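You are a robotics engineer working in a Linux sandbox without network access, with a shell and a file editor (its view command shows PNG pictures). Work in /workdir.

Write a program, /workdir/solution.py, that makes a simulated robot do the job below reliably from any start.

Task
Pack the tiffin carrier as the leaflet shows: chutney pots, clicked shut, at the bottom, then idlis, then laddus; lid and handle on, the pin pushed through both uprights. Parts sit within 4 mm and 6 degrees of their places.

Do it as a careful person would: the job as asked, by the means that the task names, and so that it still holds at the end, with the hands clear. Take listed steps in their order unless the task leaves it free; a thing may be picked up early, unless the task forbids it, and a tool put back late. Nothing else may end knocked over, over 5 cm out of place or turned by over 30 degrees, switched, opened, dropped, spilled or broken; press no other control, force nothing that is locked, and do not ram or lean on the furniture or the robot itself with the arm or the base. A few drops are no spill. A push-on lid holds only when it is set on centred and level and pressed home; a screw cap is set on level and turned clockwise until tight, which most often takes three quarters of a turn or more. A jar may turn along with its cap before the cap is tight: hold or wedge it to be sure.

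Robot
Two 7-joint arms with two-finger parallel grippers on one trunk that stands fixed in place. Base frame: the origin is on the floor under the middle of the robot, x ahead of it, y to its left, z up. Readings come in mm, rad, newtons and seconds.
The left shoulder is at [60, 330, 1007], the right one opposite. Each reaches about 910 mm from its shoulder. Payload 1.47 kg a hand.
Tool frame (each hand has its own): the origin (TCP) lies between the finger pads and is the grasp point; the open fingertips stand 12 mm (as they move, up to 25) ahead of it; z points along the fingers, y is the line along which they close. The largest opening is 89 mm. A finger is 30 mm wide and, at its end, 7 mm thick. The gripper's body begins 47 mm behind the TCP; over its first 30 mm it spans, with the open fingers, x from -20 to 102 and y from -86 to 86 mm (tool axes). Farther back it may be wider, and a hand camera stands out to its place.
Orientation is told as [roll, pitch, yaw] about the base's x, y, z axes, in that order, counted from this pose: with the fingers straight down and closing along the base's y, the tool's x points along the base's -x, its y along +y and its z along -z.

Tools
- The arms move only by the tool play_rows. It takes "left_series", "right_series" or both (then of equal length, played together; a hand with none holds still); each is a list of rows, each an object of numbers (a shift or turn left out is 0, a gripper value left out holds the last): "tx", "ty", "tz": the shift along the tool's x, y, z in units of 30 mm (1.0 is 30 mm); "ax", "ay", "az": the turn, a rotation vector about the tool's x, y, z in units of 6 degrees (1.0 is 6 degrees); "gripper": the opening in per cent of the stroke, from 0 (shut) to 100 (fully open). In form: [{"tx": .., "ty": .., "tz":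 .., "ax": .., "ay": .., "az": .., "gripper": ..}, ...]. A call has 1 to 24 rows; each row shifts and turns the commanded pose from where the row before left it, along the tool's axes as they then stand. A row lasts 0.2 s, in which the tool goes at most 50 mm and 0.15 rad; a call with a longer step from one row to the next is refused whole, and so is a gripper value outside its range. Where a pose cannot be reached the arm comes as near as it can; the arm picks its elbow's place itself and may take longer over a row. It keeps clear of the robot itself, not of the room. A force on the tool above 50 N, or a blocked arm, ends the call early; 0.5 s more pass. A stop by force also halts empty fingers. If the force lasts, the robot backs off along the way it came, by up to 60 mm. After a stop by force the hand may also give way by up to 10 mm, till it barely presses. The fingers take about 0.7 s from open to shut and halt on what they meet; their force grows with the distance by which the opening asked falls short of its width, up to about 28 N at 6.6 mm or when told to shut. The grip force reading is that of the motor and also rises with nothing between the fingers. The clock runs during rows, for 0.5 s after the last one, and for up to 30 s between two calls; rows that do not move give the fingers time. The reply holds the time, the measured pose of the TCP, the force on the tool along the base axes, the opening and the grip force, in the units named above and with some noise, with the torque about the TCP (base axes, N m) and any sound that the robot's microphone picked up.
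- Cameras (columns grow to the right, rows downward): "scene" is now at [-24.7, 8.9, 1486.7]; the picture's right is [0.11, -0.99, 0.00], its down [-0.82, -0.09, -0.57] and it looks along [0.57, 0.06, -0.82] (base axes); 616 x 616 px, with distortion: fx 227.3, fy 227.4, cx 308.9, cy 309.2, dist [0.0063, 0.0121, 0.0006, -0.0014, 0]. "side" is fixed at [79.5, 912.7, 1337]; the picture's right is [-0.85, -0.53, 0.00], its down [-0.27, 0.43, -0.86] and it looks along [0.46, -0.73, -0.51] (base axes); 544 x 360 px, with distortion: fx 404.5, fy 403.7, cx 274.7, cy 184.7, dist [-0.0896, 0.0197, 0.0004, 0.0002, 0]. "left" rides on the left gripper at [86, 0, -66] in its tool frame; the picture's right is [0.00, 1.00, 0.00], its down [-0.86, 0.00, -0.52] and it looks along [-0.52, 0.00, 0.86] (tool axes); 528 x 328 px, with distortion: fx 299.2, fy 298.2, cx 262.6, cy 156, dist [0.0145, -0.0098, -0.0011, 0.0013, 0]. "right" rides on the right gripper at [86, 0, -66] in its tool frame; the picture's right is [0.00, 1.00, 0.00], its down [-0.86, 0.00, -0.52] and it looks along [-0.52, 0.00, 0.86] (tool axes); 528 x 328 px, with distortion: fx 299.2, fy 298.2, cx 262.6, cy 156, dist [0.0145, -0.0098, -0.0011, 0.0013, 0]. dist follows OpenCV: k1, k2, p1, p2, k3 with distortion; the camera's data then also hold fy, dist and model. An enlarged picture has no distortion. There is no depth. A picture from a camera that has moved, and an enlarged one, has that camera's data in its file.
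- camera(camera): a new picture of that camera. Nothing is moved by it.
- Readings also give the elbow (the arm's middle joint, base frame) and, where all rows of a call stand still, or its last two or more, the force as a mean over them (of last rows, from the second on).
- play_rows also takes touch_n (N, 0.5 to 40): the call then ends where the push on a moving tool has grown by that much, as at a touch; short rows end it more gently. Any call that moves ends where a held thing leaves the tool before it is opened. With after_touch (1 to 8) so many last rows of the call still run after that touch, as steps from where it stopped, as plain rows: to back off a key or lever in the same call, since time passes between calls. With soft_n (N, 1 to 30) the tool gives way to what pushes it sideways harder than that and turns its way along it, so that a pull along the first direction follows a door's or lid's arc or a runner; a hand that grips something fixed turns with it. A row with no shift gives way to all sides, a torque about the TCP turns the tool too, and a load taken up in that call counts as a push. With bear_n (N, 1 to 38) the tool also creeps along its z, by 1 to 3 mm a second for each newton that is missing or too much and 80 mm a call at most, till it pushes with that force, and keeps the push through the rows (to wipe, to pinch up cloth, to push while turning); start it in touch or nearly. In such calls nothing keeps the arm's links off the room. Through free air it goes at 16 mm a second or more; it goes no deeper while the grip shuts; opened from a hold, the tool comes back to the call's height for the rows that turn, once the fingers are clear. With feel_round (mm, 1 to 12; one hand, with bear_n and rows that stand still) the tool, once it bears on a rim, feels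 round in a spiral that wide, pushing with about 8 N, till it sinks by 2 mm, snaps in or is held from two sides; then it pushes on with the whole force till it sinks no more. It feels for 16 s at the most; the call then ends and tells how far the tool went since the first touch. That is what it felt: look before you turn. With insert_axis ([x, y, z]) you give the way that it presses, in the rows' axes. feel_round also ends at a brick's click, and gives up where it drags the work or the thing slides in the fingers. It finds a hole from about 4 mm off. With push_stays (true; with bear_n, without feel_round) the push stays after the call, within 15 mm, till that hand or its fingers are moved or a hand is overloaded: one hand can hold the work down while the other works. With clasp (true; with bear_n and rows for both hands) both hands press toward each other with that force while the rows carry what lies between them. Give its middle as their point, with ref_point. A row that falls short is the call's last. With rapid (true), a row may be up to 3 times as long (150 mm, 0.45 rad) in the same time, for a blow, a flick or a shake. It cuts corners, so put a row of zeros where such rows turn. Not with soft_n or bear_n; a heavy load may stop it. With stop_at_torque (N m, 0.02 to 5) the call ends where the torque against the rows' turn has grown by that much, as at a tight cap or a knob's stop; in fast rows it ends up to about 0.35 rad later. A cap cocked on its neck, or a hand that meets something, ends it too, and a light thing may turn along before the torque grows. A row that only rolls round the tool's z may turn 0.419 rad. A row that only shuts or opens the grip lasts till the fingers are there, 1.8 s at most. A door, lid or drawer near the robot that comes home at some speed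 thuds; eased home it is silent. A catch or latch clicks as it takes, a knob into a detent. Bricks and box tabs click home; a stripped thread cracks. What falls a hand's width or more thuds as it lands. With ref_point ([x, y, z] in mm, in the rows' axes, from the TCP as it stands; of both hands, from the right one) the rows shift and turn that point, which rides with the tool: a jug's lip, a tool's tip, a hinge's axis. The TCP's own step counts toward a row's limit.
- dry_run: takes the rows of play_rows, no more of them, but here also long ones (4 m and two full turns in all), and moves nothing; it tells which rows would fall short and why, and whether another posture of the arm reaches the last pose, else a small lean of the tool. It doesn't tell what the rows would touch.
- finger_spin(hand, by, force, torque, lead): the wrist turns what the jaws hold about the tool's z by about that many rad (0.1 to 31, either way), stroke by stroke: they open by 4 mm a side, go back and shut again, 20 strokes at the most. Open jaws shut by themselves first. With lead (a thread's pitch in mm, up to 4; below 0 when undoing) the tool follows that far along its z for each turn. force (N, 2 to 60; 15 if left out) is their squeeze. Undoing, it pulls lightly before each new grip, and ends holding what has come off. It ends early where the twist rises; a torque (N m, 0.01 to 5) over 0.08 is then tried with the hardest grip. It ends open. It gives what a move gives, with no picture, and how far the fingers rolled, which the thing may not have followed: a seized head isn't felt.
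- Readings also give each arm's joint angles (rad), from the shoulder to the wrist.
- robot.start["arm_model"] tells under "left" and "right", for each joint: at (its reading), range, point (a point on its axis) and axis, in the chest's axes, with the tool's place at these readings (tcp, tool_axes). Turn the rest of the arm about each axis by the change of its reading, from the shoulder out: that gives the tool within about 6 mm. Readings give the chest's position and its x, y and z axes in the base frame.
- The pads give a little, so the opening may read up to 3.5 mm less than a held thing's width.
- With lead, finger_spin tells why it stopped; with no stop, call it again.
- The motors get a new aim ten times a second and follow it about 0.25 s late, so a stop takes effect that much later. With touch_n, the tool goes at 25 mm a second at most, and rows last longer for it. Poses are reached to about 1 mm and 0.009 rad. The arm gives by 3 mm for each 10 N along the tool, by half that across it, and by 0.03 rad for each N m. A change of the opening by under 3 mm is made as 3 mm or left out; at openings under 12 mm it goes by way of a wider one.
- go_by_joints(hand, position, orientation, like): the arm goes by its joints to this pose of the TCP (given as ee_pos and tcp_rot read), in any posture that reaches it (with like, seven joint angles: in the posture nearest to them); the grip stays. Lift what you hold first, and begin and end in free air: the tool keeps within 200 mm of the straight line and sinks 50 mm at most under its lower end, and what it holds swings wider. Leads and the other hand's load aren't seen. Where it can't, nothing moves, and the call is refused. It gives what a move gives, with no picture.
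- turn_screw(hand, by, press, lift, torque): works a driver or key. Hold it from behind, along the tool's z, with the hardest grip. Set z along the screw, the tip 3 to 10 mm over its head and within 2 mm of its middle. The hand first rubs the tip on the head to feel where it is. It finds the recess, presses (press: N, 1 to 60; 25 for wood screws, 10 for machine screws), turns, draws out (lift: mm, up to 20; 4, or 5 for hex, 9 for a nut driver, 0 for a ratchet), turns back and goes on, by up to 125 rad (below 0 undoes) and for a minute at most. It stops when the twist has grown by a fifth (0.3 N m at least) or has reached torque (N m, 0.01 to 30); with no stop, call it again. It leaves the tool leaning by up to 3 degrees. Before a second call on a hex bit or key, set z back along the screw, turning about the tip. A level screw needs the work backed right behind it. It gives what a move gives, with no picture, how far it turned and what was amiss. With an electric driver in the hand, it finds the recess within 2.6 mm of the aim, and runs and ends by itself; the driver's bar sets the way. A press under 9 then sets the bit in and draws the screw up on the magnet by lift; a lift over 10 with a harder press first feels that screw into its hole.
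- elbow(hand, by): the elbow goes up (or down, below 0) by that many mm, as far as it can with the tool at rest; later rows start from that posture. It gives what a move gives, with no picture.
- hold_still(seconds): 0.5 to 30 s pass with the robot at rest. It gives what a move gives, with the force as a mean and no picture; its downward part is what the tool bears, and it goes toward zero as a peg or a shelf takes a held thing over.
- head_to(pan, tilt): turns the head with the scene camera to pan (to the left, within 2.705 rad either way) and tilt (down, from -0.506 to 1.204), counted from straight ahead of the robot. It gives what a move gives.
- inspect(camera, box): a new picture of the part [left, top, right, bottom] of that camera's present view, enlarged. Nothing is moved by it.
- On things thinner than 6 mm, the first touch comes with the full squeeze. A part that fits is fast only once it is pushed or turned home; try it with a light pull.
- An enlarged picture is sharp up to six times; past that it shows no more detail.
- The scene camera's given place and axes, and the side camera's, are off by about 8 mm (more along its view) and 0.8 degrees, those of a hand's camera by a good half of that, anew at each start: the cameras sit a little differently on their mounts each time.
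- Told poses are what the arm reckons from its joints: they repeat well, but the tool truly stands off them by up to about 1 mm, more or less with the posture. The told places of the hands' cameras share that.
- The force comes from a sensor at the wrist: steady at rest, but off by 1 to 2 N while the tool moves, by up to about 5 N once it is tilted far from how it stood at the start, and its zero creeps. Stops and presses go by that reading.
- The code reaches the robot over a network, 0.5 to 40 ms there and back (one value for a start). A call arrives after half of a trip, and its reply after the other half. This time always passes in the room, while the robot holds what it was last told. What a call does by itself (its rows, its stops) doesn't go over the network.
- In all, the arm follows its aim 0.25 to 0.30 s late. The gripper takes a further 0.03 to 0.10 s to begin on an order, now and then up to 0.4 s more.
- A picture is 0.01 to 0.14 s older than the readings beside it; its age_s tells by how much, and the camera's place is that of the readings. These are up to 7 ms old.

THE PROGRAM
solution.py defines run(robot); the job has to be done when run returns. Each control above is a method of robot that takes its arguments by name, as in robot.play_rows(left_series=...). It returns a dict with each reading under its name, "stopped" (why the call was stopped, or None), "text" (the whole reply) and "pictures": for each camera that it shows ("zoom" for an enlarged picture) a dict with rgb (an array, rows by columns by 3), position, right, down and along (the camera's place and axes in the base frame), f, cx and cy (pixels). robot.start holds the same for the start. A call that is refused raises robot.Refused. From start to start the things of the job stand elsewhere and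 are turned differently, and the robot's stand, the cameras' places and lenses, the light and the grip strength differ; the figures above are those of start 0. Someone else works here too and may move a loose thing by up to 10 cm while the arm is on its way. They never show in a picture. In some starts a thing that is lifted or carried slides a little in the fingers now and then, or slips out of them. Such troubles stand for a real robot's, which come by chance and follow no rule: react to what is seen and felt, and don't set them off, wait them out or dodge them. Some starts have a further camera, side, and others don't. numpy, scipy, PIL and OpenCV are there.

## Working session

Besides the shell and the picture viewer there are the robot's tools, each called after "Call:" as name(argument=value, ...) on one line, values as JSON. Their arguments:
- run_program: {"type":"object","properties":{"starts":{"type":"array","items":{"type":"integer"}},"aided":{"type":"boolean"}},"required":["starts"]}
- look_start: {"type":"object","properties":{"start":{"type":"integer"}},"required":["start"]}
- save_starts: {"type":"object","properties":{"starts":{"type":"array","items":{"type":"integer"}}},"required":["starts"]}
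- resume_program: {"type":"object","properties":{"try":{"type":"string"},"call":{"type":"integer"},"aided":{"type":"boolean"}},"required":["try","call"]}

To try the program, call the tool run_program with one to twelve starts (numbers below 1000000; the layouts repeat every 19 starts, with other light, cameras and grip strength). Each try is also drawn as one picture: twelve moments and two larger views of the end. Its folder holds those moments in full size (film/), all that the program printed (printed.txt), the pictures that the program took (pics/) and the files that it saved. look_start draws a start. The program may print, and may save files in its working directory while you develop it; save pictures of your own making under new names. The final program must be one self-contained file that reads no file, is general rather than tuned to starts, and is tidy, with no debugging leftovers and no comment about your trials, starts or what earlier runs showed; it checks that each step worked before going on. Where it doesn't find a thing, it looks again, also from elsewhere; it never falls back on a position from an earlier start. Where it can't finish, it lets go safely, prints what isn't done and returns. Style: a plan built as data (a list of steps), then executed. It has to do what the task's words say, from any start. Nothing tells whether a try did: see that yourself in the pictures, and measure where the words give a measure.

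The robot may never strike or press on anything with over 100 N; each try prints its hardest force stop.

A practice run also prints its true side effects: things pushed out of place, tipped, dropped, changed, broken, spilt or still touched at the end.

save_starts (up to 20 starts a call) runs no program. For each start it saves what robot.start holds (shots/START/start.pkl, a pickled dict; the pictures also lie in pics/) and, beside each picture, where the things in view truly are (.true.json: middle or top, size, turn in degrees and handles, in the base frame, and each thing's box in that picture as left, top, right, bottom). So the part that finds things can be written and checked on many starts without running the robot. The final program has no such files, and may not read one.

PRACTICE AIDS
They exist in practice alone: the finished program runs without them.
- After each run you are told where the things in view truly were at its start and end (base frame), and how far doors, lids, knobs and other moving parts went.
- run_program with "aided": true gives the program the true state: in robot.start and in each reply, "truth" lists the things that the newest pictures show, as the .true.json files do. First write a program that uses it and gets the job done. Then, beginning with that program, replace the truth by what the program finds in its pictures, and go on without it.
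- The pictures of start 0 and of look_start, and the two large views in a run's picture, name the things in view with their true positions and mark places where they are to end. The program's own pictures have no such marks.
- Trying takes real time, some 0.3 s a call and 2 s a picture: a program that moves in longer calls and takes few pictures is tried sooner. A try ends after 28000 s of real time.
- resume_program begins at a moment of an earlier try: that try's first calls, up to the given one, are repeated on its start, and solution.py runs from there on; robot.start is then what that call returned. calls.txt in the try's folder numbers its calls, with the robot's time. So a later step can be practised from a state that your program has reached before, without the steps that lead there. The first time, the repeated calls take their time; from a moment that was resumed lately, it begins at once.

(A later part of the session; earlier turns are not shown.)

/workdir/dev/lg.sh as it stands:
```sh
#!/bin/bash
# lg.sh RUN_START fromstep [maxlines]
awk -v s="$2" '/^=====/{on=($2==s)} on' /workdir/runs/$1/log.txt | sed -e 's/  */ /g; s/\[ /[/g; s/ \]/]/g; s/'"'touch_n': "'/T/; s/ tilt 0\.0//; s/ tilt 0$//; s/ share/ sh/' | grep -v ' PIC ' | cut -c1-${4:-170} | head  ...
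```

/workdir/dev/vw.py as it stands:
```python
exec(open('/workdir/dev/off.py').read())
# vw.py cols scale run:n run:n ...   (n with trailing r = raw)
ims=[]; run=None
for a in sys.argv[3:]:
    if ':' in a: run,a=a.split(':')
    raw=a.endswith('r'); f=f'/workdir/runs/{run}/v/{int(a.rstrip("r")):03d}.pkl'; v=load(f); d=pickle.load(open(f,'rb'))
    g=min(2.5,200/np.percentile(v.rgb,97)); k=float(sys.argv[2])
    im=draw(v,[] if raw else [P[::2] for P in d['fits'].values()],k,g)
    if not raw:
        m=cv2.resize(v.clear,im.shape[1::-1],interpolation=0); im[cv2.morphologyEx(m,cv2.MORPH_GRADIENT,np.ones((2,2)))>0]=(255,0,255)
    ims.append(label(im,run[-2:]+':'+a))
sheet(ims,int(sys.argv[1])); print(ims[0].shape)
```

Call:
run_program(starts=[113,114,115,116,117,118,119,120,121,122,123,124], aided=true)

```text
start 113: the program ran to its end; ended at 941 s after 613 calls; force stops 0; side effects: none; picture: runs/054_start113/film.png
truly, at the start (base frame, mm): tiffin carrier frame middle [518.0, 61.0, 830.0], turned -96.0 degrees; tiffin tin middle [571.0, 278.0, 764.0], turned -42.0 degrees; tiffin tin middle [594.0, 496.0, 764.0], turned -110.0 degrees; tiffin tin middle [373.0, 439.0, 764.0], turned 79.0 degrees; green chutney pot middle [427.0, 321.0, 755.0], turned -176.0 degrees; small idli middle [632.0, -108.0, 755.0], turned -113.0 degrees; boondi laddu middle [562.0, -85.0, 761.0], turned -113.0 degrees; green chutney pot middle [441.0, 204.0, 755.0], turned -95.0 degrees; small idli middle [602.0, -179.0, 755.0], turned -113.0 degrees; boondi laddu middle [535.0, -151.0, 761.0], turned -113.0 degrees; green chutney pot middle [402.0, 108.0, 755.0], turned -117.0 degrees; small idli middle [572.0, -250.0, 755.0], turned -113.0 degrees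; boondi laddu middle [507.0, -217.0, 761.0], turned -113.0 degrees; tiffin lid middle [346.0, -31.0, 749.0], turned 91.0 degrees; tiffin handle middle [398.0, -286.0, 769.0], turned 82.0 degrees; tiffin locking pin middle [328.0, -232.0, 756.0], turned 177.0 degrees
truly, at the end (base frame, mm): tiffin carrier frame middle [518.0, 62.0, 830.0], turned -95.0 degrees; tiffin tin middle [518.0, 61.0, 768.0], turned -94.0 degrees; tiffin tin middle [518.0, 62.0, 856.0], turned -94.0 degrees; tiffin tin middle [518.0, 61.0, 812.0], turned 86.0 degrees; green chutney pot middle [502.0, 36.0, 763.0], turned -114.0 degrees; small idli middle [548.0, 59.0, 803.0], turned 175.0 degrees; boondi laddu middle [542.0, 60.0, 854.0], turned 176.0 degrees; green chutney pot middle [505.0, 88.0, 763.0], turned -137.0 degrees; small idli middle [505.0, 88.0, 803.0], turned -173.0 degrees; boondi laddu middle [509.0, 83.0, 854.0], turned -157.0 degrees; green chutney pot middle [547.0, 59.0, 763.0], turned 142.0 degrees; small idli middle [502.0, 38.0, 803.0], turned -52.0 degrees; boondi laddu middle [504.0, 42.0, 854.0], turned -53.0 degrees; tiffin lid middle [517.0, 61.0, 884.0], turned 131.0 degrees; tiffin handle middle [517.0, 62.0, 923.0], turned -95.0 degrees; tiffin locking pin middle [517.0, 54.0, 901.0], turned 175.0 degrees
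click on cap 2: the cap is not where it was
The carrier is packed.

start 114: the program ran to its end; ended at 932 s after 612 calls; force stops 0; side effects: none; picture: runs/054_start114/film.png
truly, at the start (base frame, mm): tiffin carrier frame middle [632.0, 66.0, 830.0], turned -94.0 degrees; tiffin tin middle [727.0, 236.0, 764.0], turned -114.0 degrees; tiffin tin middle [700.0, 453.0, 764.0], turned -94.0 degrees; tiffin tin middle [532.0, 516.0, 764.0], turned 103.0 degrees; green chutney pot middle [510.0, 304.0, 755.0], turned 73.0 degrees; small idli middle [739.0, -88.0, 755.0], turned -74.0 degrees; boondi laddu middle [670.0, -113.0, 761.0], turned -74.0 degrees; green chutney pot middle [536.0, 184.0, 755.0], turned 71.0 degrees; small idli middle [760.0, -162.0, 755.0], turned -74.0 degrees; boondi laddu middle [690.0, -182.0, 761.0], turned -74.0 degrees; green chutney pot middle [498.0, 87.0, 755.0], turned -150.0 degrees; small idli middle [782.0, -236.0, 755.0], turned -74.0 degrees; boondi laddu middle [710.0, -251.0, 761.0], turned -74.0 degrees; tiffin lid middle [482.0, -44.0, 749.0], turned 0.0 degrees; tiffin handle middle [455.0, -383.0, 769.0], turned -8.0 degrees; tiffin locking pin middle [496.0, -232.0, 756.0], turned -169.0 degrees
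truly, at the end (base frame, mm): tiffin carrier frame middle [502.0, 107.0, 830.0], turned -90.0 degrees; tiffin tin middle [503.0, 107.0, 768.0], turned -90.0 degrees; tiffin tin middle [501.0, 107.0, 812.0], turned 90.0 degrees; tiffin tin middle [501.0, 107.0, 856.0], turned 90.0 degrees; green chutney pot middle [490.0, 81.0, 763.0], turned 133.0 degrees; small idli middle [531.0, 107.0, 803.0], turned -108.0 degrees; boondi laddu middle [525.0, 107.0, 854.0], turned -72.0 degrees; green chutney pot middle [488.0, 130.0, 763.0], turned 26.0 degrees; small idli middle [487.0, 133.0, 803.0], turned 48.0 degrees; boondi laddu middle [489.0, 129.0, 854.0], turned -24.0 degrees; green chutney pot middle [532.0, 106.0, 763.0], turned -93.0 degrees; small idli middle [487.0, 82.0, 803.0], turned -156.0 degrees; boondi laddu middle [490.0, 86.0, 854.0], turned 96.0 degrees; tiffin lid middle [502.0, 108.0, 884.0], turned 180.0 degrees; tiffin handle middle [502.0, 108.0, 923.0], turned 90.0 degrees; tiffin locking pin middle [502.0, 99.0, 901.0], turned 180.0 degrees
pack idli 3: the idli is not seen to sit in its place
The carrier is packed.

start 115: the program ran to its end; ended at 602 s after 374 calls; force stops 0; side effects: none; picture: runs/054_start115/film.png
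truly, at the start (base frame, mm): tiffin carrier frame middle [677.0, 117.0, 830.0], turned 176.0 degrees; tiffin tin middle [738.0, 301.0, 764.0], turned 12.0 degrees; tiffin tin middle [786.0, 507.0, 764.0], turned -108.0 degrees; tiffin tin middle [521.0, 490.0, 764.0], turned 101.0 degrees; green chutney pot middle [598.0, 315.0, 755.0], turned -78.0 degrees; small idli middle [771.0, -41.0, 755.0], turned -82.0 degrees; boondi laddu middle [699.0, -56.0, 761.0], turned -82.0 degrees; green chutney pot middle [614.0, 233.0, 755.0], turned -58.0 degrees; small idli middle [781.0, -118.0, 755.0], turned -82.0 degrees; boondi laddu middle [709.0, -128.0, 761.0], turned -82.0 degrees; green chutney pot middle [544.0, 116.0, 755.0], turned 3.0 degrees; small idli middle [792.0, -194.0, 755.0], turned -82.0 degrees; boondi laddu middle [719.0, -199.0, 761.0], turned -82.0 degrees; tiffin lid middle [505.0, 9.0, 749.0], turned -96.0 degrees; tiffin handle middle [568.0, -282.0, 769.0], turned 106.0 degrees; tiffin locking pin middle [469.0, -177.0, 756.0], turned 168.0 degrees
truly, at the end (base frame, mm): tiffin carrier frame middle [627.0, 58.0, 830.0], turned 90.0 degrees; tiffin tin middle [627.0, 58.0, 768.0], turned 91.0 degrees; tiffin tin middle [786.0, 507.0, 764.0], turned -108.0 degrees; tiffin tin middle [521.0, 490.0, 764.0], turned 101.0 degrees; green chutney pot middle [609.0, 360.0, 762.0], turned -17.0 degrees; small idli middle [771.0, -41.0, 755.0], turned -82.0 degrees; boondi laddu middle [699.0, -56.0, 761.0], turned -82.0 degrees; green chutney pot middle [611.0, 84.0, 763.0], turned -111.0 degrees; small idli middle [781.0, -118.0, 755.0], turned -82.0 degrees; boondi laddu middle [709.0, -128.0, 761.0], turned -82.0 degrees; green chutney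 pot middle [656.0, 58.0, 763.0], turned 71.0 degrees; small idli middle [792.0, -194.0, 755.0], turned -82.0 degrees; boondi laddu middle [719.0, -199.0, 761.0], turned -82.0 degrees; tiffin lid middle [505.0, 9.0, 749.0], turned -96.0 degrees; tiffin handle middle [568.0, -282.0, 769.0], turned 106.0 degrees; tiffin locking pin middle [469.0, -177.0, 756.0], turned 168.0 degrees
pack pot 3: the pot slipped from the fingers
pack pot 3: no pot was found
pack pot 3: no pot was found
pack pot 3: no pot was found
pack pot 3: no pot was found
pack pot 3: the pot is not where it was
pack pot 3: no pot was found
pack pot 3: the pot is not where it was
Not done: pack pot 3; click on cap 1; click on cap 2; click on cap 3; stand the carrier within reach of the tray; put tin 2 in the frame; pack idli 1; pack idli 2; pack idli 3; put tin 3 in the frame; pack laddu 1; pack laddu 2; pack laddu 3; put the lid on; put the handle on; push the pin through; clear the hands

start 116: the program ran to its end; ended at 1392 s after 873 calls; force stops 0; side effects: none; picture: runs/054_start116/film.png
truly, at the start (base frame, mm): tiffin carrier frame middle [706.0, 132.0, 830.0], turned 157.0 degrees; tiffin tin middle [684.0, 308.0, 764.0], turned -78.0 degrees; tiffin tin middle [657.0, 523.0, 764.0], turned -130.0 degrees; tiffin tin middle [462.0, 560.0, 764.0], turned -30.0 degrees; green chutney pot middle [550.0, 340.0, 755.0], turned -113.0 degrees; small idli middle [714.0, -6.0, 755.0], turned -88.0 degrees; boondi laddu middle [641.0, -14.0, 761.0], turned -88.0 degrees; green chutney pot middle [502.0, 257.0, 755.0], turned -58.0 degrees; small idli middle [717.0, -83.0, 755.0], turned -88.0 degrees; boondi laddu middle [644.0, -86.0, 761.0], turned -88.0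 degrees; green chutney pot middle [558.0, 183.0, 755.0], turned -8.0 degrees; small idli middle [720.0, -160.0, 755.0], turned -88.0 degrees; boondi laddu middle [647.0, -158.0, 761.0], turned -88.0 degrees; tiffin lid middle [498.0, 30.0, 749.0], turned -95.0 degrees; tiffin handle middle [651.0, -275.0, 769.0], turned -179.0 degrees; tiffin locking pin middle [504.0, -252.0, 756.0], turned 177.0 degrees
truly, at the end (base frame, mm): tiffin carrier frame middle [463.0, 218.0, 830.0], turned 94.0 degrees; tiffin tin middle [464.0, 218.0, 768.0], turned -86.0 degrees; tiffin tin middle [463.0, 219.0, 856.0], turned 95.0 degrees; tiffin tin middle [463.0, 218.0, 812.0], turned -86.0 degrees; green chutney pot middle [452.0, 192.0, 763.0], turned -110.0 degrees; small idli middle [493.0, 220.0, 803.0], turned -104.0 degrees; boondi laddu middle [487.0, 220.0, 854.0], turned -68.0 degrees; green chutney pot middle [448.0, 242.0, 763.0], turned -102.0 degrees; small idli middle [446.0, 243.0, 803.0], turned 52.0 degrees; boondi laddu middle [450.0, 239.0, 854.0], turned 88.0 degrees; green chutney pot middle [494.0, 221.0, 763.0], turned 39.0 degrees; small idli middle [451.0, 192.0, 803.0], turned -116.0 degrees; boondi laddu middle [451.0, 197.0, 854.0], turned -8.0 degrees; tiffin lid middle [463.0, 220.0, 884.0], turned 149.0 degrees; tiffin handle middle [464.0, 219.0, 923.0], turned -87.0 degrees; tiffin locking pin middle [464.0, 210.0, 901.0], turned -176.0 degrees
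pack pot 3: the pot is not where it was
push the pin through: the pin does not go through the uprights
push the pin through: the pin does not go through the uprights
The carrier is packed.

start 117: the program ran to its end; ended at 968 s after 622 calls; force stops 0; side effects: none; picture: runs/054_start117/film.png
truly, at the start (base frame, mm): tiffin carrier frame middle [492.0, 125.0, 830.0], turned 2.0 degrees; tiffin tin middle [547.0, 268.0, 764.0], turned 176.0 degrees; tiffin tin middle [653.0, 436.0, 764.0], turned 179.0 degrees; tiffin tin middle [321.0, 561.0, 764.0], turned -38.0 degrees; green chutney pot middle [495.0, 396.0, 755.0], turned -41.0 degrees; small idli middle [622.0, -32.0, 755.0], turned -86.0 degrees; boondi laddu middle [549.0, -42.0, 761.0], turned -86.0 degrees; green chutney pot middle [424.0, 307.0, 755.0], turned -98.0 degrees; small idli middle [627.0, -109.0, 755.0], turned -86.0 degrees; boondi laddu middle [554.0, -114.0, 761.0], turned -86.0 degrees; green chutney pot middle [340.0, 186.0, 755.0], turned 51.0 degrees; small idli middle [632.0, -186.0, 755.0], turned -86.0 degrees; boondi laddu middle [559.0, -185.0, 761.0], turned -86.0 degrees; tiffin lid middle [349.0, 2.0, 749.0], turned -3.0 degrees; tiffin handle middle [507.0, -293.0, 769.0], turned 177.0 degrees; tiffin locking pin middle [246.0, -133.0, 756.0], turned 176.0 degrees
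truly, at the end (base frame, mm): tiffin carrier frame middle [491.0, 127.0, 830.0], turned 92.0 degrees; tiffin tin middle [492.0, 126.0, 768.0], turned 92.0 degrees; tiffin tin middle [492.0, 126.0, 812.0], turned -88.0 degrees; tiffin tin middle [490.0, 126.0, 856.0], turned -89.0 degrees; green chutney pot middle [478.0, 101.0, 763.0], turned 16.0 degrees; small idli middle [521.0, 128.0, 803.0], turned -106.0 degrees; boondi laddu middle [515.0, 128.0, 854.0], turned 2.0 degrees; green chutney pot middle [478.0, 152.0, 763.0], turned -143.0 degrees; small idli middle [476.0, 152.0, 803.0], turned -130.0 degrees; boondi laddu middle [478.0, 147.0, 854.0], turned -166.0 degrees; green chutney pot middle [523.0, 126.0, 763.0], turned -54.0 degrees; small idli middle [477.0, 101.0, 803.0], turned -46.0 degrees; boondi laddu middle [479.0, 105.0, 854.0], turned -47.0 degrees; tiffin lid middle [491.0, 127.0, 884.0], turned -166.0 degrees; tiffin handle middle [491.0, 127.0, 923.0], turned -89.0 degrees; tiffin locking pin middle [491.0, 120.0, 901.0], turned -179.0 degrees
The carrier is packed.

start 118: the program ran to its end; ended at 1006 s after 630 calls; force stops 0; side effects: none; picture: runs/054_start118/film.png
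truly, at the start (base frame, mm): tiffin carrier frame middle [704.0, 22.0, 830.0], turned 153.0 degrees; tiffin tin middle [731.0, 223.0, 764.0], turned 93.0 degrees; tiffin tin middle [729.0, 453.0, 764.0], turned 3.0 degrees; tiffin tin middle [541.0, 356.0, 764.0], turned -155.0 degrees; green chutney pot middle [619.0, 231.0, 755.0], turned -86.0 degrees; small idli middle [718.0, -120.0, 755.0], turned -91.0 degrees; boondi laddu middle [645.0, -124.0, 761.0], turned -91.0 degrees; green chutney pot middle [572.0, 134.0, 755.0], turned -83.0 degrees; small idli middle [716.0, -197.0, 755.0], turned -91.0 degrees; boondi laddu middle [643.0, -196.0, 761.0], turned -91.0 degrees; green chutney pot middle [576.0, 48.0, 755.0], turned -84.0 degrees; small idli middle [715.0, -274.0, 755.0], turned -91.0 degrees; boondi laddu middle [642.0, -268.0, 761.0], turned -91.0 degrees; tiffin lid middle [473.0, -81.0, 749.0], turned -38.0 degrees; tiffin handle middle [640.0, -422.0, 769.0], turned 42.0 degrees; tiffin locking pin middle [495.0, -282.0, 756.0], turned -167.0 degrees
truly, at the end (base frame, mm): tiffin carrier frame middle [572.0, 33.0, 830.0], turned 89.0 degrees; tiffin tin middle [573.0, 34.0, 768.0], turned 89.0 degrees; tiffin tin middle [572.0, 34.0, 856.0], turned -92.0 degrees; tiffin tin middle [573.0, 33.0, 812.0], turned 89.0 degrees; green chutney pot middle [558.0, 10.0, 763.0], turned -16.0 degrees; small idli middle [602.0, 33.0, 803.0], turned -109.0 degrees; boondi laddu middle [596.0, 33.0, 854.0], turned -73.0 degrees; green chutney pot middle [559.0, 61.0, 763.0], turned -51.0 degrees; small idli middle [558.0, 60.0, 803.0], turned 47.0 degrees; boondi laddu middle [560.0, 54.0, 854.0], turned -134.0 degrees; green chutney pot middle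 [603.0, 34.0, 763.0], turned -40.0 degrees; small idli middle [557.0, 8.0, 803.0], turned -158.0 degrees; boondi laddu middle [560.0, 13.0, 854.0], turned -14.0 degrees; tiffin lid middle [572.0, 33.0, 884.0], turned 142.0 degrees; tiffin handle middle [572.0, 34.0, 923.0], turned 89.0 degrees; tiffin locking pin middle [572.0, 26.0, 901.0], turned 178.0 degrees
stand the frame within reach: the carrier is not where it was
pack pot 1: no hand can bring the pot to its place
The carrier is packed.

start 119: the program ran to its end; ended at 1332 s after 826 calls; force stops 0; side effects: none; picture: runs/054_start119/film.png
truly, at the start (base frame, mm): tiffin carrier frame middle [625.0, 24.0, 830.0], turned -72.0 degrees; tiffin tin middle [587.0, 258.0, 764.0], turned -83.0 degrees; tiffin tin middle [604.0, 440.0, 764.0], turned -54.0 degrees; tiffin tin middle [420.0, 398.0, 764.0], turned -107.0 degrees; green chutney pot middle [478.0, 219.0, 755.0], turned -83.0 degrees; small idli middle [626.0, -140.0, 755.0], turned -72.0 degrees; boondi laddu middle [558.0, -167.0, 761.0], turned -72.0 degrees; green chutney pot middle [498.0, 117.0, 755.0], turned -34.0 degrees; small idli middle [650.0, -213.0, 755.0], turned -72.0 degrees; boondi laddu middle [581.0, -236.0, 761.0], turned -72.0 degrees; green chutney pot middle [444.0, 41.0, 755.0], turned -101.0 degrees; small idli middle [674.0, -286.0, 755.0], turned -72.0 degrees; boondi laddu middle [604.0, -304.0, 761.0], turned -72.0 degrees; tiffin lid middle [417.0, -88.0, 749.0], turned -11.0 degrees; tiffin handle middle [442.0, -288.0, 769.0], turned -99.0 degrees; tiffin locking pin middle [372.0, -271.0, 756.0], turned -179.0 degrees
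truly, at the end (base frame, mm): tiffin carrier frame middle [585.0, -2.0, 830.0], turned -90.0 degrees; tiffin tin middle [587.0, -2.0, 768.0], turned 90.0 degrees; tiffin tin middle [585.0, -2.0, 856.0], turned 89.0 degrees; tiffin tin middle [586.0, -2.0, 812.0], turned 90.0 degrees; green chutney pot middle [573.0, -27.0, 763.0], turned -11.0 degrees; small idli middle [615.0, -3.0, 803.0], turned -73.0 degrees; boondi laddu middle [611.0, -1.0, 854.0], turned 32.0 degrees; green chutney pot middle [617.0, -2.0, 763.0], turned 113.0 degrees; small idli middle [571.0, 24.0, 803.0], turned -168.0 degrees; boondi laddu middle [574.0, 20.0, 854.0], turned -132.0 degrees; green chutney pot middle [572.0, 23.0, 763.0], turned -118.0 degrees; small idli middle [572.0, -27.0, 803.0], turned 96.0 degrees; boondi laddu middle [573.0, -22.0, 854.0], turned -12.0 degrees; tiffin lid middle [586.0, -1.0, 884.0], turned 19.0 degrees; tiffin handle middle [509.0, -301.0, 752.0], turned -85.0 degrees; tiffin locking pin middle [372.0, -271.0, 756.0], turned -179.0 degrees
put tin 1 in the frame: the tin slipped from the fingers
pack laddu 1: the laddu is not where it was
put the handle on: the right hand was stopped on its way: stopped in row 6 (right hand): the held thing left the tool; the commanded pose is now the measured one
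put the handle on: no handle was found
put the handle on: no handle was found
put the handle on: no handle was found
put the handle on: the handle is not where it was
put the handle on: no handle was found
put the handle on: the handle is not where it was
put the handle on: no handle was found
Not done: put the handle on; push the pin through; clear the hands

start 120: the program ran to its end; ended at 947 s after 606 calls; force stops 0; side effects: none; picture: runs/054_start120/film.png
truly, at the start (base frame, mm): tiffin carrier frame middle [562.0, 43.0, 830.0], turned 87.0 degrees; tiffin tin middle [580.0, 225.0, 764.0], turned -26.0 degrees; tiffin tin middle [645.0, 413.0, 764.0], turned -57.0 degrees; tiffin tin middle [440.0, 415.0, 764.0], turned 103.0 degrees; green chutney pot middle [458.0, 102.0, 755.0], turned -1.0 degrees; small idli middle [577.0, -94.0, 755.0], turned -93.0 degrees; boondi laddu middle [504.0, -95.0, 761.0], turned -93.0 degrees; green chutney pot middle [363.0, 143.0, 755.0], turned -2.0 degrees; small idli middle [573.0, -170.0, 755.0], turned -93.0 degrees; boondi laddu middle [500.0, -167.0, 761.0], turned -93.0 degrees; green chutney pot middle [459.0, 38.0, 755.0], turned -84.0 degrees; small idli middle [569.0, -247.0, 755.0], turned -93.0 degrees; boondi laddu middle [496.0, -239.0, 761.0], turned -93.0 degrees; tiffin lid middle [368.0, -86.0, 749.0], turned 87.0 degrees; tiffin handle middle [693.0, -311.0, 769.0], turned -90.0 degrees; tiffin locking pin middle [375.0, -281.0, 756.0], turned -160.0 degrees
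truly, at the end (base frame, mm): tiffin carrier frame middle [562.0, 43.0, 830.0], turned 87.0 degrees; tiffin tin middle [563.0, 43.0, 768.0], turned -94.0 degrees; tiffin tin middle [562.0, 43.0, 812.0], turned 87.0 degrees; tiffin tin middle [562.0, 43.0, 856.0], turned -92.0 degrees; green chutney pot middle [550.0, 69.0, 763.0], turned -31.0 degrees; small idli middle [592.0, 40.0, 803.0], turned 103.0 degrees; boondi laddu middle [588.0, 41.0, 854.0], turned 140.0 degrees; green chutney pot middle [548.0, 19.0, 763.0], turned 88.0 degrees; small idli middle [550.0, 70.0, 803.0], turned -171.0 degrees; boondi laddu middle [552.0, 65.0, 854.0], turned -157.0 degrees; green chutney pot middle [593.0, 41.0, 763.0], turned -128.0 degrees; small idli middle [546.0, 18.0, 803.0], turned -51.0 degrees; boondi laddu middle [548.0, 23.0, 854.0], turned -51.0 degrees; tiffin lid middle [562.0, 42.0, 884.0], turned -82.0 degrees; tiffin handle middle [562.0, 43.0, 923.0], turned 86.0 degrees; tiffin locking pin middle [562.0, 35.0, 901.0], turned 176.0 degrees
put tin 1 in the frame: the left hand was stopped on its way: stopped in row 4 (left hand): the held thing left the tool; the commanded pose is now the measured one
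The carrier is packed.

start 121: the program ran to its end; ended at 913 s after 594 calls; force stops 0; side effects: none; picture: runs/054_start121/film.png
truly, at the start (base frame, mm): tiffin carrier frame middle [619.0, 103.0, 830.0], turned 140.0 degrees; tiffin tin middle [580.0, 296.0, 764.0], turned 133.0 degrees; tiffin tin middle [634.0, 500.0, 764.0], turned -60.0 degrees; tiffin tin middle [358.0, 444.0, 764.0], turned 83.0 degrees; green chutney pot middle [413.0, 298.0, 755.0], turned -133.0 degrees; small idli middle [619.0, -72.0, 755.0], turned -87.0 degrees; boondi laddu middle [546.0, -81.0, 761.0], turned -87.0 degrees; green chutney pot middle [396.0, 225.0, 755.0], turned -81.0 degrees; small idli middle [622.0, -149.0, 755.0], turned -87.0 degrees; boondi laddu middle [550.0, -153.0, 761.0], turned -87.0 degrees; green chutney pot middle [470.0, 142.0, 755.0], turned 0.0 degrees; small idli middle [626.0, -226.0, 755.0], turned -87.0 degrees; boondi laddu middle [553.0, -225.0, 761.0], turned -87.0 degrees; tiffin lid middle [395.0, -34.0, 749.0], turned -155.0 degrees; tiffin handle middle [426.0, -238.0, 769.0], turned 64.0 degrees; tiffin locking pin middle [334.0, -223.0, 756.0], turned -179.0 degrees
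truly, at the end (base frame, mm): tiffin carrier frame middle [550.0, 59.0, 830.0], turned 91.0 degrees; tiffin tin middle [550.0, 57.0, 768.0], turned 91.0 degrees; tiffin tin middle [550.0, 58.0, 856.0], turned -89.0 degrees; tiffin tin middle [550.0, 58.0, 812.0], turned 90.0 degrees; green chutney pot middle [536.0, 32.0, 763.0], turned -61.0 degrees; small idli middle [580.0, 58.0, 803.0], turned -107.0 degrees; boondi laddu middle [574.0, 58.0, 854.0], turned 145.0 degrees; green chutney pot middle [536.0, 83.0, 763.0], turned -100.0 degrees; small idli middle [535.0, 83.0, 803.0], turned -167.0 degrees; boondi laddu middle [538.0, 80.0, 854.0], turned -152.0 degrees; green chutney pot middle [581.0, 58.0, 763.0], turned -108.0 degrees; small idli middle [535.0, 33.0, 803.0], turned -47.0 degrees; boondi laddu middle [538.0, 38.0, 854.0], turned -47.0 degrees; tiffin lid middle [550.0, 58.0, 884.0], turned -125.0 degrees; tiffin handle middle [550.0, 58.0, 923.0], turned -90.0 degrees; tiffin locking pin middle [549.0, 51.0, 901.0], turned -180.0 degrees
The carrier is packed.

start 122: the program ran to its end; ended at 1016 s after 643 calls; force stops 0; side effects: none; picture: runs/054_start122/film.png
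truly, at the start (base frame, mm): tiffin carrier frame middle [732.0, 138.0, 830.0], turned 107.0 degrees; tiffin tin middle [674.0, 302.0, 764.0], turned -90.0 degrees; tiffin tin middle [774.0, 513.0, 764.0], turned -84.0 degrees; tiffin tin middle [492.0, 507.0, 764.0], turned -163.0 degrees; green chutney pot middle [547.0, 240.0, 755.0], turned 83.0 degrees; small idli middle [777.0, -42.0, 755.0], turned -93.0 degrees; boondi laddu middle [704.0, -43.0, 761.0], turned -93.0 degrees; green chutney pot middle [476.0, 217.0, 755.0], turned -96.0 degrees; small idli middle [773.0, -119.0, 755.0], turned -93.0 degrees; boondi laddu middle [700.0, -115.0, 761.0], turned -93.0 degrees; green chutney pot middle [559.0, 44.0, 755.0], turned -163.0 degrees; small idli middle [769.0, -196.0, 755.0], turned -93.0 degrees; boondi laddu middle [696.0, -187.0, 761.0], turned -93.0 degrees; tiffin lid middle [539.0, -70.0, 749.0], turned -93.0 degrees; tiffin handle middle [600.0, -234.0, 769.0], turned -98.0 degrees; tiffin locking pin middle [417.0, -104.0, 756.0], turned 169.0 degrees
truly, at the end (base frame, mm): tiffin carrier frame middle [509.0, 101.0, 830.0], turned 91.0 degrees; tiffin tin middle [510.0, 100.0, 768.0], turned 91.0 degrees; tiffin tin middle [509.0, 101.0, 856.0], turned 92.0 degrees; tiffin tin middle [509.0, 100.0, 812.0], turned 92.0 degrees; green chutney pot middle [496.0, 126.0, 763.0], turned -32.0 degrees; small idli middle [494.0, 126.0, 803.0], turned 14.0 degrees; boondi laddu middle [534.0, 102.0, 854.0], turned -77.0 degrees; green chutney pot middle [540.0, 101.0, 763.0], turned -46.0 degrees; small idli middle [496.0, 75.0, 803.0], turned 169.0 degrees; boondi laddu middle [497.0, 121.0, 854.0], turned -59.0 degrees; green chutney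 pot middle [495.0, 74.0, 763.0], turned -23.0 degrees; small idli middle [540.0, 101.0, 803.0], turned -70.0 degrees; boondi laddu middle [497.0, 80.0, 854.0], turned 61.0 degrees; tiffin lid middle [509.0, 102.0, 884.0], turned 88.0 degrees; tiffin handle middle [509.0, 102.0, 923.0], turned 91.0 degrees; tiffin locking pin middle [510.0, 94.0, 901.0], turned -179.0 degrees
The carrier is packed.

start 123: the program ran to its end; ended at 994 s after 618 calls; force stops 0; side effects: none; picture: runs/054_start123/film.png
truly, at the start (base frame, mm): tiffin carrier frame middle [702.0, 71.0, 830.0], turned 145.0 degrees; tiffin tin middle [776.0, 262.0, 764.0], turned 26.0 degrees; tiffin tin middle [677.0, 455.0, 764.0], turned -18.0 degrees; tiffin tin middle [490.0, 483.0, 764.0], turned -35.0 degrees; green chutney pot middle [628.0, 235.0, 755.0], turned -39.0 degrees; small idli middle [750.0, -91.0, 755.0], turned -99.0 degrees; boondi laddu middle [677.0, -85.0, 761.0], turned -99.0 degrees; green chutney pot middle [555.0, 158.0, 755.0], turned -94.0 degrees; small idli middle [738.0, -167.0, 755.0], turned -99.0 degrees; boondi laddu middle [666.0, -156.0, 761.0], turned -99.0 degrees; green chutney pot middle [525.0, 54.0, 755.0], turned -114.0 degrees; small idli middle [726.0, -243.0, 755.0], turned -99.0 degrees; boondi laddu middle [655.0, -227.0, 761.0], turned -99.0 degrees; tiffin lid middle [521.0, -53.0, 749.0], turned -87.0 degrees; tiffin handle middle [555.0, -278.0, 769.0], turned 103.0 degrees; tiffin locking pin middle [474.0, -225.0, 756.0], turned 177.0 degrees
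truly, at the end (base frame, mm): tiffin carrier frame middle [536.0, 113.0, 830.0], turned 88.0 degrees; tiffin tin middle [537.0, 113.0, 768.0], turned 88.0 degrees; tiffin tin middle [536.0, 113.0, 812.0], turned 87.0 degrees; tiffin tin middle [536.0, 112.0, 856.0], turned -93.0 degrees; green chutney pot middle [523.0, 88.0, 763.0], turned 26.0 degrees; small idli middle [567.0, 112.0, 803.0], turned -111.0 degrees; boondi laddu middle [561.0, 111.0, 854.0], turned -110.0 degrees; green chutney pot middle [524.0, 140.0, 763.0], turned 108.0 degrees; small idli middle [523.0, 140.0, 803.0], turned 46.0 degrees; boondi laddu middle [525.0, 134.0, 854.0], turned 82.0 degrees; green chutney pot middle [567.0, 113.0, 763.0], turned -122.0 degrees; small idli middle [521.0, 87.0, 803.0], turned 166.0 degrees; boondi laddu middle [524.0, 92.0, 854.0], turned -14.0 degrees; tiffin lid middle [537.0, 113.0, 884.0], turned 150.0 degrees; tiffin handle middle [536.0, 114.0, 923.0], turned -93.0 degrees; tiffin locking pin middle [536.0, 106.0, 901.0], turned 177.0 degrees
pack pot 2: the pot slipped from the fingers
The carrier is packed.

start 124: the program ran to its end; ended at 780 s after 502 calls; force stops 0; side effects: none; picture: runs/054_start124/film.png
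truly, at the start (base frame, mm): tiffin carrier frame middle [687.0, 104.0, 830.0], turned 72.0 degrees; tiffin tin middle [665.0, 265.0, 764.0], turned 174.0 degrees; tiffin tin middle [679.0, 432.0, 764.0], turned -24.0 degrees; tiffin tin middle [478.0, 418.0, 764.0], turned 89.0 degrees; green chutney pot middle [535.0, 266.0, 755.0], turned 14.0 degrees; small idli middle [726.0, -93.0, 755.0], turned -81.0 degrees; boondi laddu middle [655.0, -110.0, 761.0], turned -81.0 degrees; green chutney pot middle [529.0, 188.0, 755.0], turned -85.0 degrees; small idli middle [738.0, -169.0, 755.0], turned -81.0 degrees; boondi laddu middle [666.0, -181.0, 761.0], turned -81.0 degrees; green chutney pot middle [519.0, 76.0, 755.0], turned -16.0 degrees; small idli middle [751.0, -245.0, 755.0], turned -81.0 degrees; boondi laddu middle [678.0, -252.0, 761.0], turned -81.0 degrees; tiffin lid middle [485.0, -50.0, 749.0], turned -90.0 degrees; tiffin handle middle [549.0, -199.0, 769.0], turned -73.0 degrees; tiffin locking pin middle [426.0, -251.0, 756.0], turned 178.0 degrees
truly, at the end (base frame, mm): tiffin carrier frame middle [464.0, 141.0, 830.0], turned 90.0 degrees; tiffin tin middle [465.0, 140.0, 768.0], turned 90.0 degrees; tiffin tin middle [679.0, 432.0, 764.0], turned -24.0 degrees; tiffin tin middle [478.0, 418.0, 764.0], turned 89.0 degrees; green chutney pot middle [450.0, 115.0, 763.0], turned 79.0 degrees; small idli middle [726.0, -93.0, 755.0], turned -81.0 degrees; boondi laddu middle [655.0, -110.0, 761.0], turned -81.0 degrees; green chutney pot middle [449.0, 167.0, 763.0], turned -112.0 degrees; small idli middle [738.0, -169.0, 755.0], turned -81.0 degrees; boondi laddu middle [666.0, -181.0, 761.0], turned -81.0 degrees; green chutney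 pot middle [495.0, 141.0, 763.0], turned 48.0 degrees; small idli middle [751.0, -245.0, 755.0], turned -81.0 degrees; boondi laddu middle [678.0, -252.0, 761.0], turned -81.0 degrees; tiffin lid middle [485.0, -50.0, 749.0], turned -90.0 degrees; tiffin handle middle [549.0, -199.0, 769.0], turned -73.0 degrees; tiffin locking pin middle [426.0, -251.0, 756.0], turned 178.0 degrees
click on cap 2: the left hand was stopped on its way: stopped in row 6 (left hand): the held thing left the tool; the commanded pose is now the measured one
click on cap 3: the cap slipped from the fingers
click on cap 3: the cap is not where it was
click on cap 3: no hand can bring the cap to its place
click on cap 3: no cap was found
click on cap 3: no cap was found
click on cap 3: no cap was found
click on cap 3: no cap was found
click on cap 3: no cap was found
Not done: click on cap 3; stand the carrier within reach of the tray; put tin 2 in the frame; pack idli 1; pack idli 2; pack idli 3; put tin 3 in the frame; pack laddu 1; pack laddu 2; pack laddu 3; put the lid on; put the handle on; push the pin through; clear the hands
```

```bash
cd /workdir; python3 /tmp/d1.py | grep 054; grep -c leant runs/054*/log.txt | tr '\n' ' ' | sed 's/runs.054_start//g; s/.log.txt//g'; dev/lg.sh 054_start124 8 60 190
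```

```text
054_start115 5 pack pot 3 z 832.7  {('pot', 90)}
054_start119 2 put tin 1 in the fra z 843.4  
054_start119 19 put the handle on z 994.3 thud {('handle', 100)}
054_start120 2 put tin 1 in the fra z 922.2  
054_start123 4 pack pot 2 z 970.2 thud 
054_start124 7 click on cap 2 z 957.7 thud 
054_start124 8 click on cap 3 z 855.2  
113:0 114:0 115:0 116:0 117:0 118:0 119:0 120:0 121:0 122:0 123:0 124:0 ===== 8 click on cap 3 try 0 call 257 t 397.8 cpu 46
 plan cap [423.1 260.9 739.6] ('left', array([172.6, -12. , 0.]), array([-119.8, -12. , -0.]), np.float64(11.5)) 2.1 s
258 play r 1 t 401.5 [599.3 11.4 1047.7] [-120. 19.9 0.] F [-0.6 0.1 0.2] w 88.7 0.1 E237,-338,1246 
259 go_b r 0 {'hand': 'right', 'position': [599.3, 11.4, 1047.7], 'orientation': [0.0, 0.347, -2.094], 'like': [0.15005195825250967, 0.3434435583696985, 0.43987699327712526, 1.50671437375927
260 play r 15 t 407.5 [379. -339.6 1202.] [-120.2 -0.1 0.] F [-0.2 0.9 0.] w 88.7 0.1 E-12,-317,1295 
261 play r 1 t 408.2 [380.2 -338.9 1199.7] [-120.1 -0.1 0.] F [-0.2 0.9 0.1] w 88.7 0.1 E-12,-317,1295 
262 play l 10 t 410.8 [430.6 260.1 960.2] [172.8 -12.2 0.] F [0.5 0.2 0.6] w 63.2 0.1 E74,326,1304 
263 play l 6 t 412.6 [430.6 259.7 820.7] [172.7 -12.2 0.] F [0.1 0.2 -0.1] w 63.2 0.2 E136,317,1294 
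264 hold [0.0, 0.5, 0.1] 0.0 [-0.2, 0.8, 0.2] 0.1 
 fit cap [422.3 260.9 739.6] yaw 97.6 d [-0.8 0. 0.] sup 1.00 sh 1.00 
 fit cap [422.3 260.9 739.6] yaw 97.6 d [-0.3 0. 0.] sup 1.00 sh 1.00 
266 play l 10 {T4.0} t 417.0 [429.5 259.4 766.6] [172.7 -12.1 0.] F [0.2 0.2 0.7] w 63.2 0.1 E174,311,1281 
 short 0.9
267 play l 2 t 418.7 [429.5 259.4 766.5] [172.7 -11.9 0.] F [0.2 0. 0.4] w 48.4 27.8 E173,311,1282 
268 play l 5 t 420.3 [429. 259.7 821.6] [172.7 -11.9 0.] F [-0.3 0.2 0.4] w 48.4 27.7 E133,317,1295 
269 play l 6 t 422.1 [429.5 260. 960.] [172.7 -12. 0.] F [0.2 0.1 0.2] w 48.4 28.2 E71,325,1304 
270 play l 12 t 425.1 [592.3 -1.3 959.8] [-119.9 -11.9 0.2] F [-0.1 0. 0.4] w 48.4 28.1 E241,244,1227 
271 hold [0.0, 0.0, 0.1] 27.8 [-0.2, 0.7, 0.1] 0.1 
 held cap moved [0.1 0. 0.] turn [-0. 0. 0.] sure 0.90 WAS 
273 hold [0.1, 0.1, 0.3] 27.3 [-0.4, 0.8, -0.1] 0.1 
 fit rim [603.3 18.2 743.6] yaw -89.3 d [-0.6 -0. 0.] sup 0.68 sh 0.58 ERR tin [-0.7 0.2 -0.4] -0
 fit rim [603.3 18.2 743.6] yaw -89.3 d [-0.1 -0. 0.] sup 0.68 sh 0.58 ERR tin [-0.7 0.2 -0.4] -0
 fit upright [603.3 18.8 739.6] yaw -89.8 d [-0. 0.2 0.] sup 0.78 sh 0.20 ERR frame [-0.7 -0.2 -0.4] 0
275 play l 5 t 429.2 [592.6 -0.5 855.2] [-120. -11.9 0.2] F [0.1 0.1 0.2] w 21.5 2.6 E257,237,1209 ['stopped in row 5 the held thing left the tool; the commanded p']
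!!! TROUBLE the cap slipped from the fingers
===== 8 click on cap 3 try 1 call 275 t 429.2 cpu 50
276 play l 4 t 430.6 [592.3 -0.3 885.5] [-120. -11.9 0.2] F [-0.1 0.4 0.4] w 0.0 20.1 E251,240,1217 
277 play l 4 t 431.9 [592.3 -0.5 960.5] [-119.9 -11.9 0.2] F [0. 0.5 0.2] w 0.0 20.2 E241,244,1228 
278 play l 14 t 435.3 [379.4 340.4 1200.] [-119.9 -0.1 0.3] F [-0.1 -0.1 0.4] w 0.0 20.1 E-14,350,1295 
 fit rim [603. 18.7 743.6] yaw -89.3 d [-0.3 0.5 0.] sup 0.85 sh 0.33 ERR tin [-1. 0.7 -0.4] -0
 fit rim [603. 18.7 743.6] yaw -89.3 d [-1.5 0.5 0.] sup 0.85 sh 0.33 ERR tin [-1. 0.7 -0.4] -0
 fit upright [601.8 19.2 739.6] yaw -87.1 d [-0.5 -0.5 0.] sup 0.55 sh 0.33 ERR frame [-2.2 0.2 -0.4] 3
282 play l 13 t 446.1 [592.9 20.4 1022.4] [-179.9 19.8 -0.3] F [0.4 0.4 0.4] w 88.7 0.0 E169,268,1276 
283 hold [0.3, 0.1, 0.4] 0.1 [-0.5, 0.8, 0.2] 0.0 
 fit rim [603.6 18.2 743.6] yaw -86.5 d [0.6 -0.5 0.] sup 0.95 sh 1.00 ERR tin [-0.4 0.2 -0.4] 2
 fit rim [603.6 18.2 743.6] yaw -86.5 d [0.1 0. 0.] sup 0.95 sh 1.00 ERR tin [-0.4 0.2 -0.4] 2
 fit upright [603.3 18.9 739.6] yaw -89.9 d [-0.2 -0.3 0.] sup 0.82 sh 1.00 ERR frame [-0.7 -0.1 -0.4] 0
 fit cap [633.5 19.2 772.6] yaw 0.3 d [-0.3 0.2 0.] sup 0.74 sh 1.00 ERR pot [-0.5 0.2 24.6] -48
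 fit cap [633.5 19.2 772.6] yaw 0.3 d [-0.3 -0.4 0.] sup 0.74 sh 1.00 ERR pot [-0.5 0.2 24.6] -48
 check click on cap 1 seen [0.4 0.7 0.] TRUE [0.4 0. -25.] yaw -42.0 tilt 0 
 fit cap [588.8 43.8 772.6] yaw -75.0 d [-0.2 -0.7 0.] sup 0.54 sh 0.96 ERR pot [-0.2 -1.2 24.6] 37
 fit cap [588.7 43.8 772.6] yaw -75.0 d [0.2 0.8 0.] sup 0.54 sh 0.97 ERR pot [-0.3 -1.2 24.6] 37
 check click on cap 2 seen [-0.3 0. 0.] TRUE [0.4 -0. -25.] yaw -22.0 tilt 0 
 fit cap [588.4 -6.9 772.6] yaw -119.9 d [0.1 0.4 0.] sup 0.26 sh 0.95 ERR pot [-0.6 0.1 24.6] -19
 fit cap [589.1 -3.1 772.6] yaw -119.9 d [0.3 -0.6 0.] sup 0.42 sh 0.80 ERR pot [0.1 3.9 24.6] -19
 CHECK click on cap 3 seen [-3.8 -1.7 0.] TRUE [0.4 0. -25.] yaw -11.0 tilt 0 FAR
 plan cap [589.1 -3.1 772.6] ('left', array([60.1, 12. , 0.]), array([60.1, 12. , 0.]), np.float64(44.4)) 2.7 s
285 play l 19 t 454.5 [592.6 3. 960.7] [60.3 12. 0.2] F [0.3 -0.3 0.4] w 52.8 0.1 E261,279,1221 
286 play l 5 t 456.9 [592.6 2.2 853.2] [60.3 12.1 0.2] F [0.3 0.3 0.2] w 52.8 0.0 E278,275,1201 
287 hold [0.2, 0.0, 0.3] 0.1 [-0.4, 0.7, 0.2] 0.0 
 fit cap [588.9 -3.1 772.6] yaw -119.9 d [-0.2 0. 0.] sup 0.28 sh 0.97 ERR pot [-0.1 3.9 24.6] -19
 fit cap [592.2 -6.9 772.6] yaw -119.9 d [-0.1 -0.6 0.] sup 0.36 sh 0.90 ERR pot [3.2 0.1 24.6] -19
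!!! TROUBLE the cap is not where it was
===== 8 click on cap 3 try 2 call 288 t 457.9 cpu 60
289 play l 4 t 459.4 [591.8 1.9 883.7] [60.3 12.1 0.1] F [-0.1 -0.1 0.1] w 52.8 0.0 E271,275,1209 
290 play l 4 t 460.8 [591.7 2.8 960.2] [60.2 12.1 0.2] F [0.2 0.3 0.1] w 52.8 0.1 E257,277,1221 
291 play l 14 t 464.1 [379.5 341.4 1199.5] [120.1 0.4 -0.1] F [0.4 0.4 0.2] w 52.8 0.1 E-13,303,1293 
 fit rim [602.9 18.7 743.6] yaw -89.3 d [-0.6 0.5 0.] sup 0.85 sh 0.33 ERR tin [-1.1 0.7 -0.4] -0
 fit rim [602.9 18.7 743.6] yaw -89.3 d [-1.2 0.5 0.] sup 0.85 sh 0.33 ERR tin [-1.1 0.7 -0.4] -0
 fit upright [601.8 19.3 739.6] yaw -87.1 d [-0.5 -0.4 0.] sup 0.56 sh 0.33 ERR frame [-2.2 0.3 -0.4] 3
```

View /workdir/runs/054_start124/film.png

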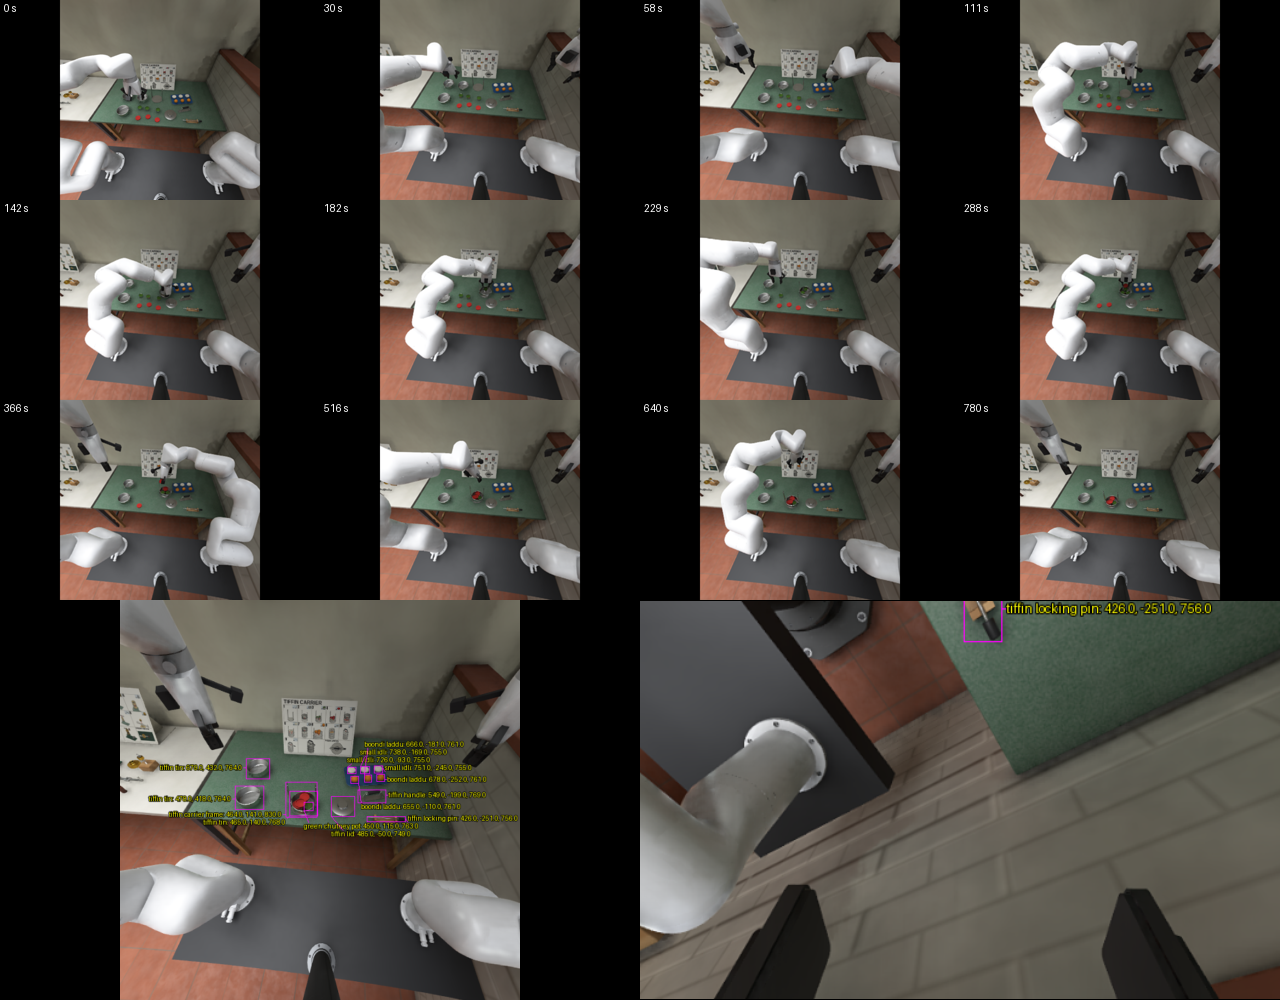

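```bash
cd /workdir; ls runs/054_start124/v | sed -n 70,110p | tr '\n' ' '; python3 dev/vw.py 2 1.0 054_start124:284r 288r 2>&1 | tail -2
```

```text
288.pkl 292.pkl 293.pkl 294.pkl 297.pkl 301.pkl 304.pkl 312.pkl 314.pkl 315.pkl 316.pkl 319.pkl 322.pkl 325.pkl 328.pkl 331.pkl 335.pkl 339.pkl 343.pkl 346.pkl 350.pkl 353.pkl 361.pkl 363.pkl 364.pkl 365.pkl 368.pkl 371.pkl 374.pkl 377.pkl 380.pkl 384.pkl 388.pkl 392.pkl 395.pkl 397.pkl 398.pkl 399.pkl 402.pkl 407.pkl 410.pkl (328, 528, 3)
```

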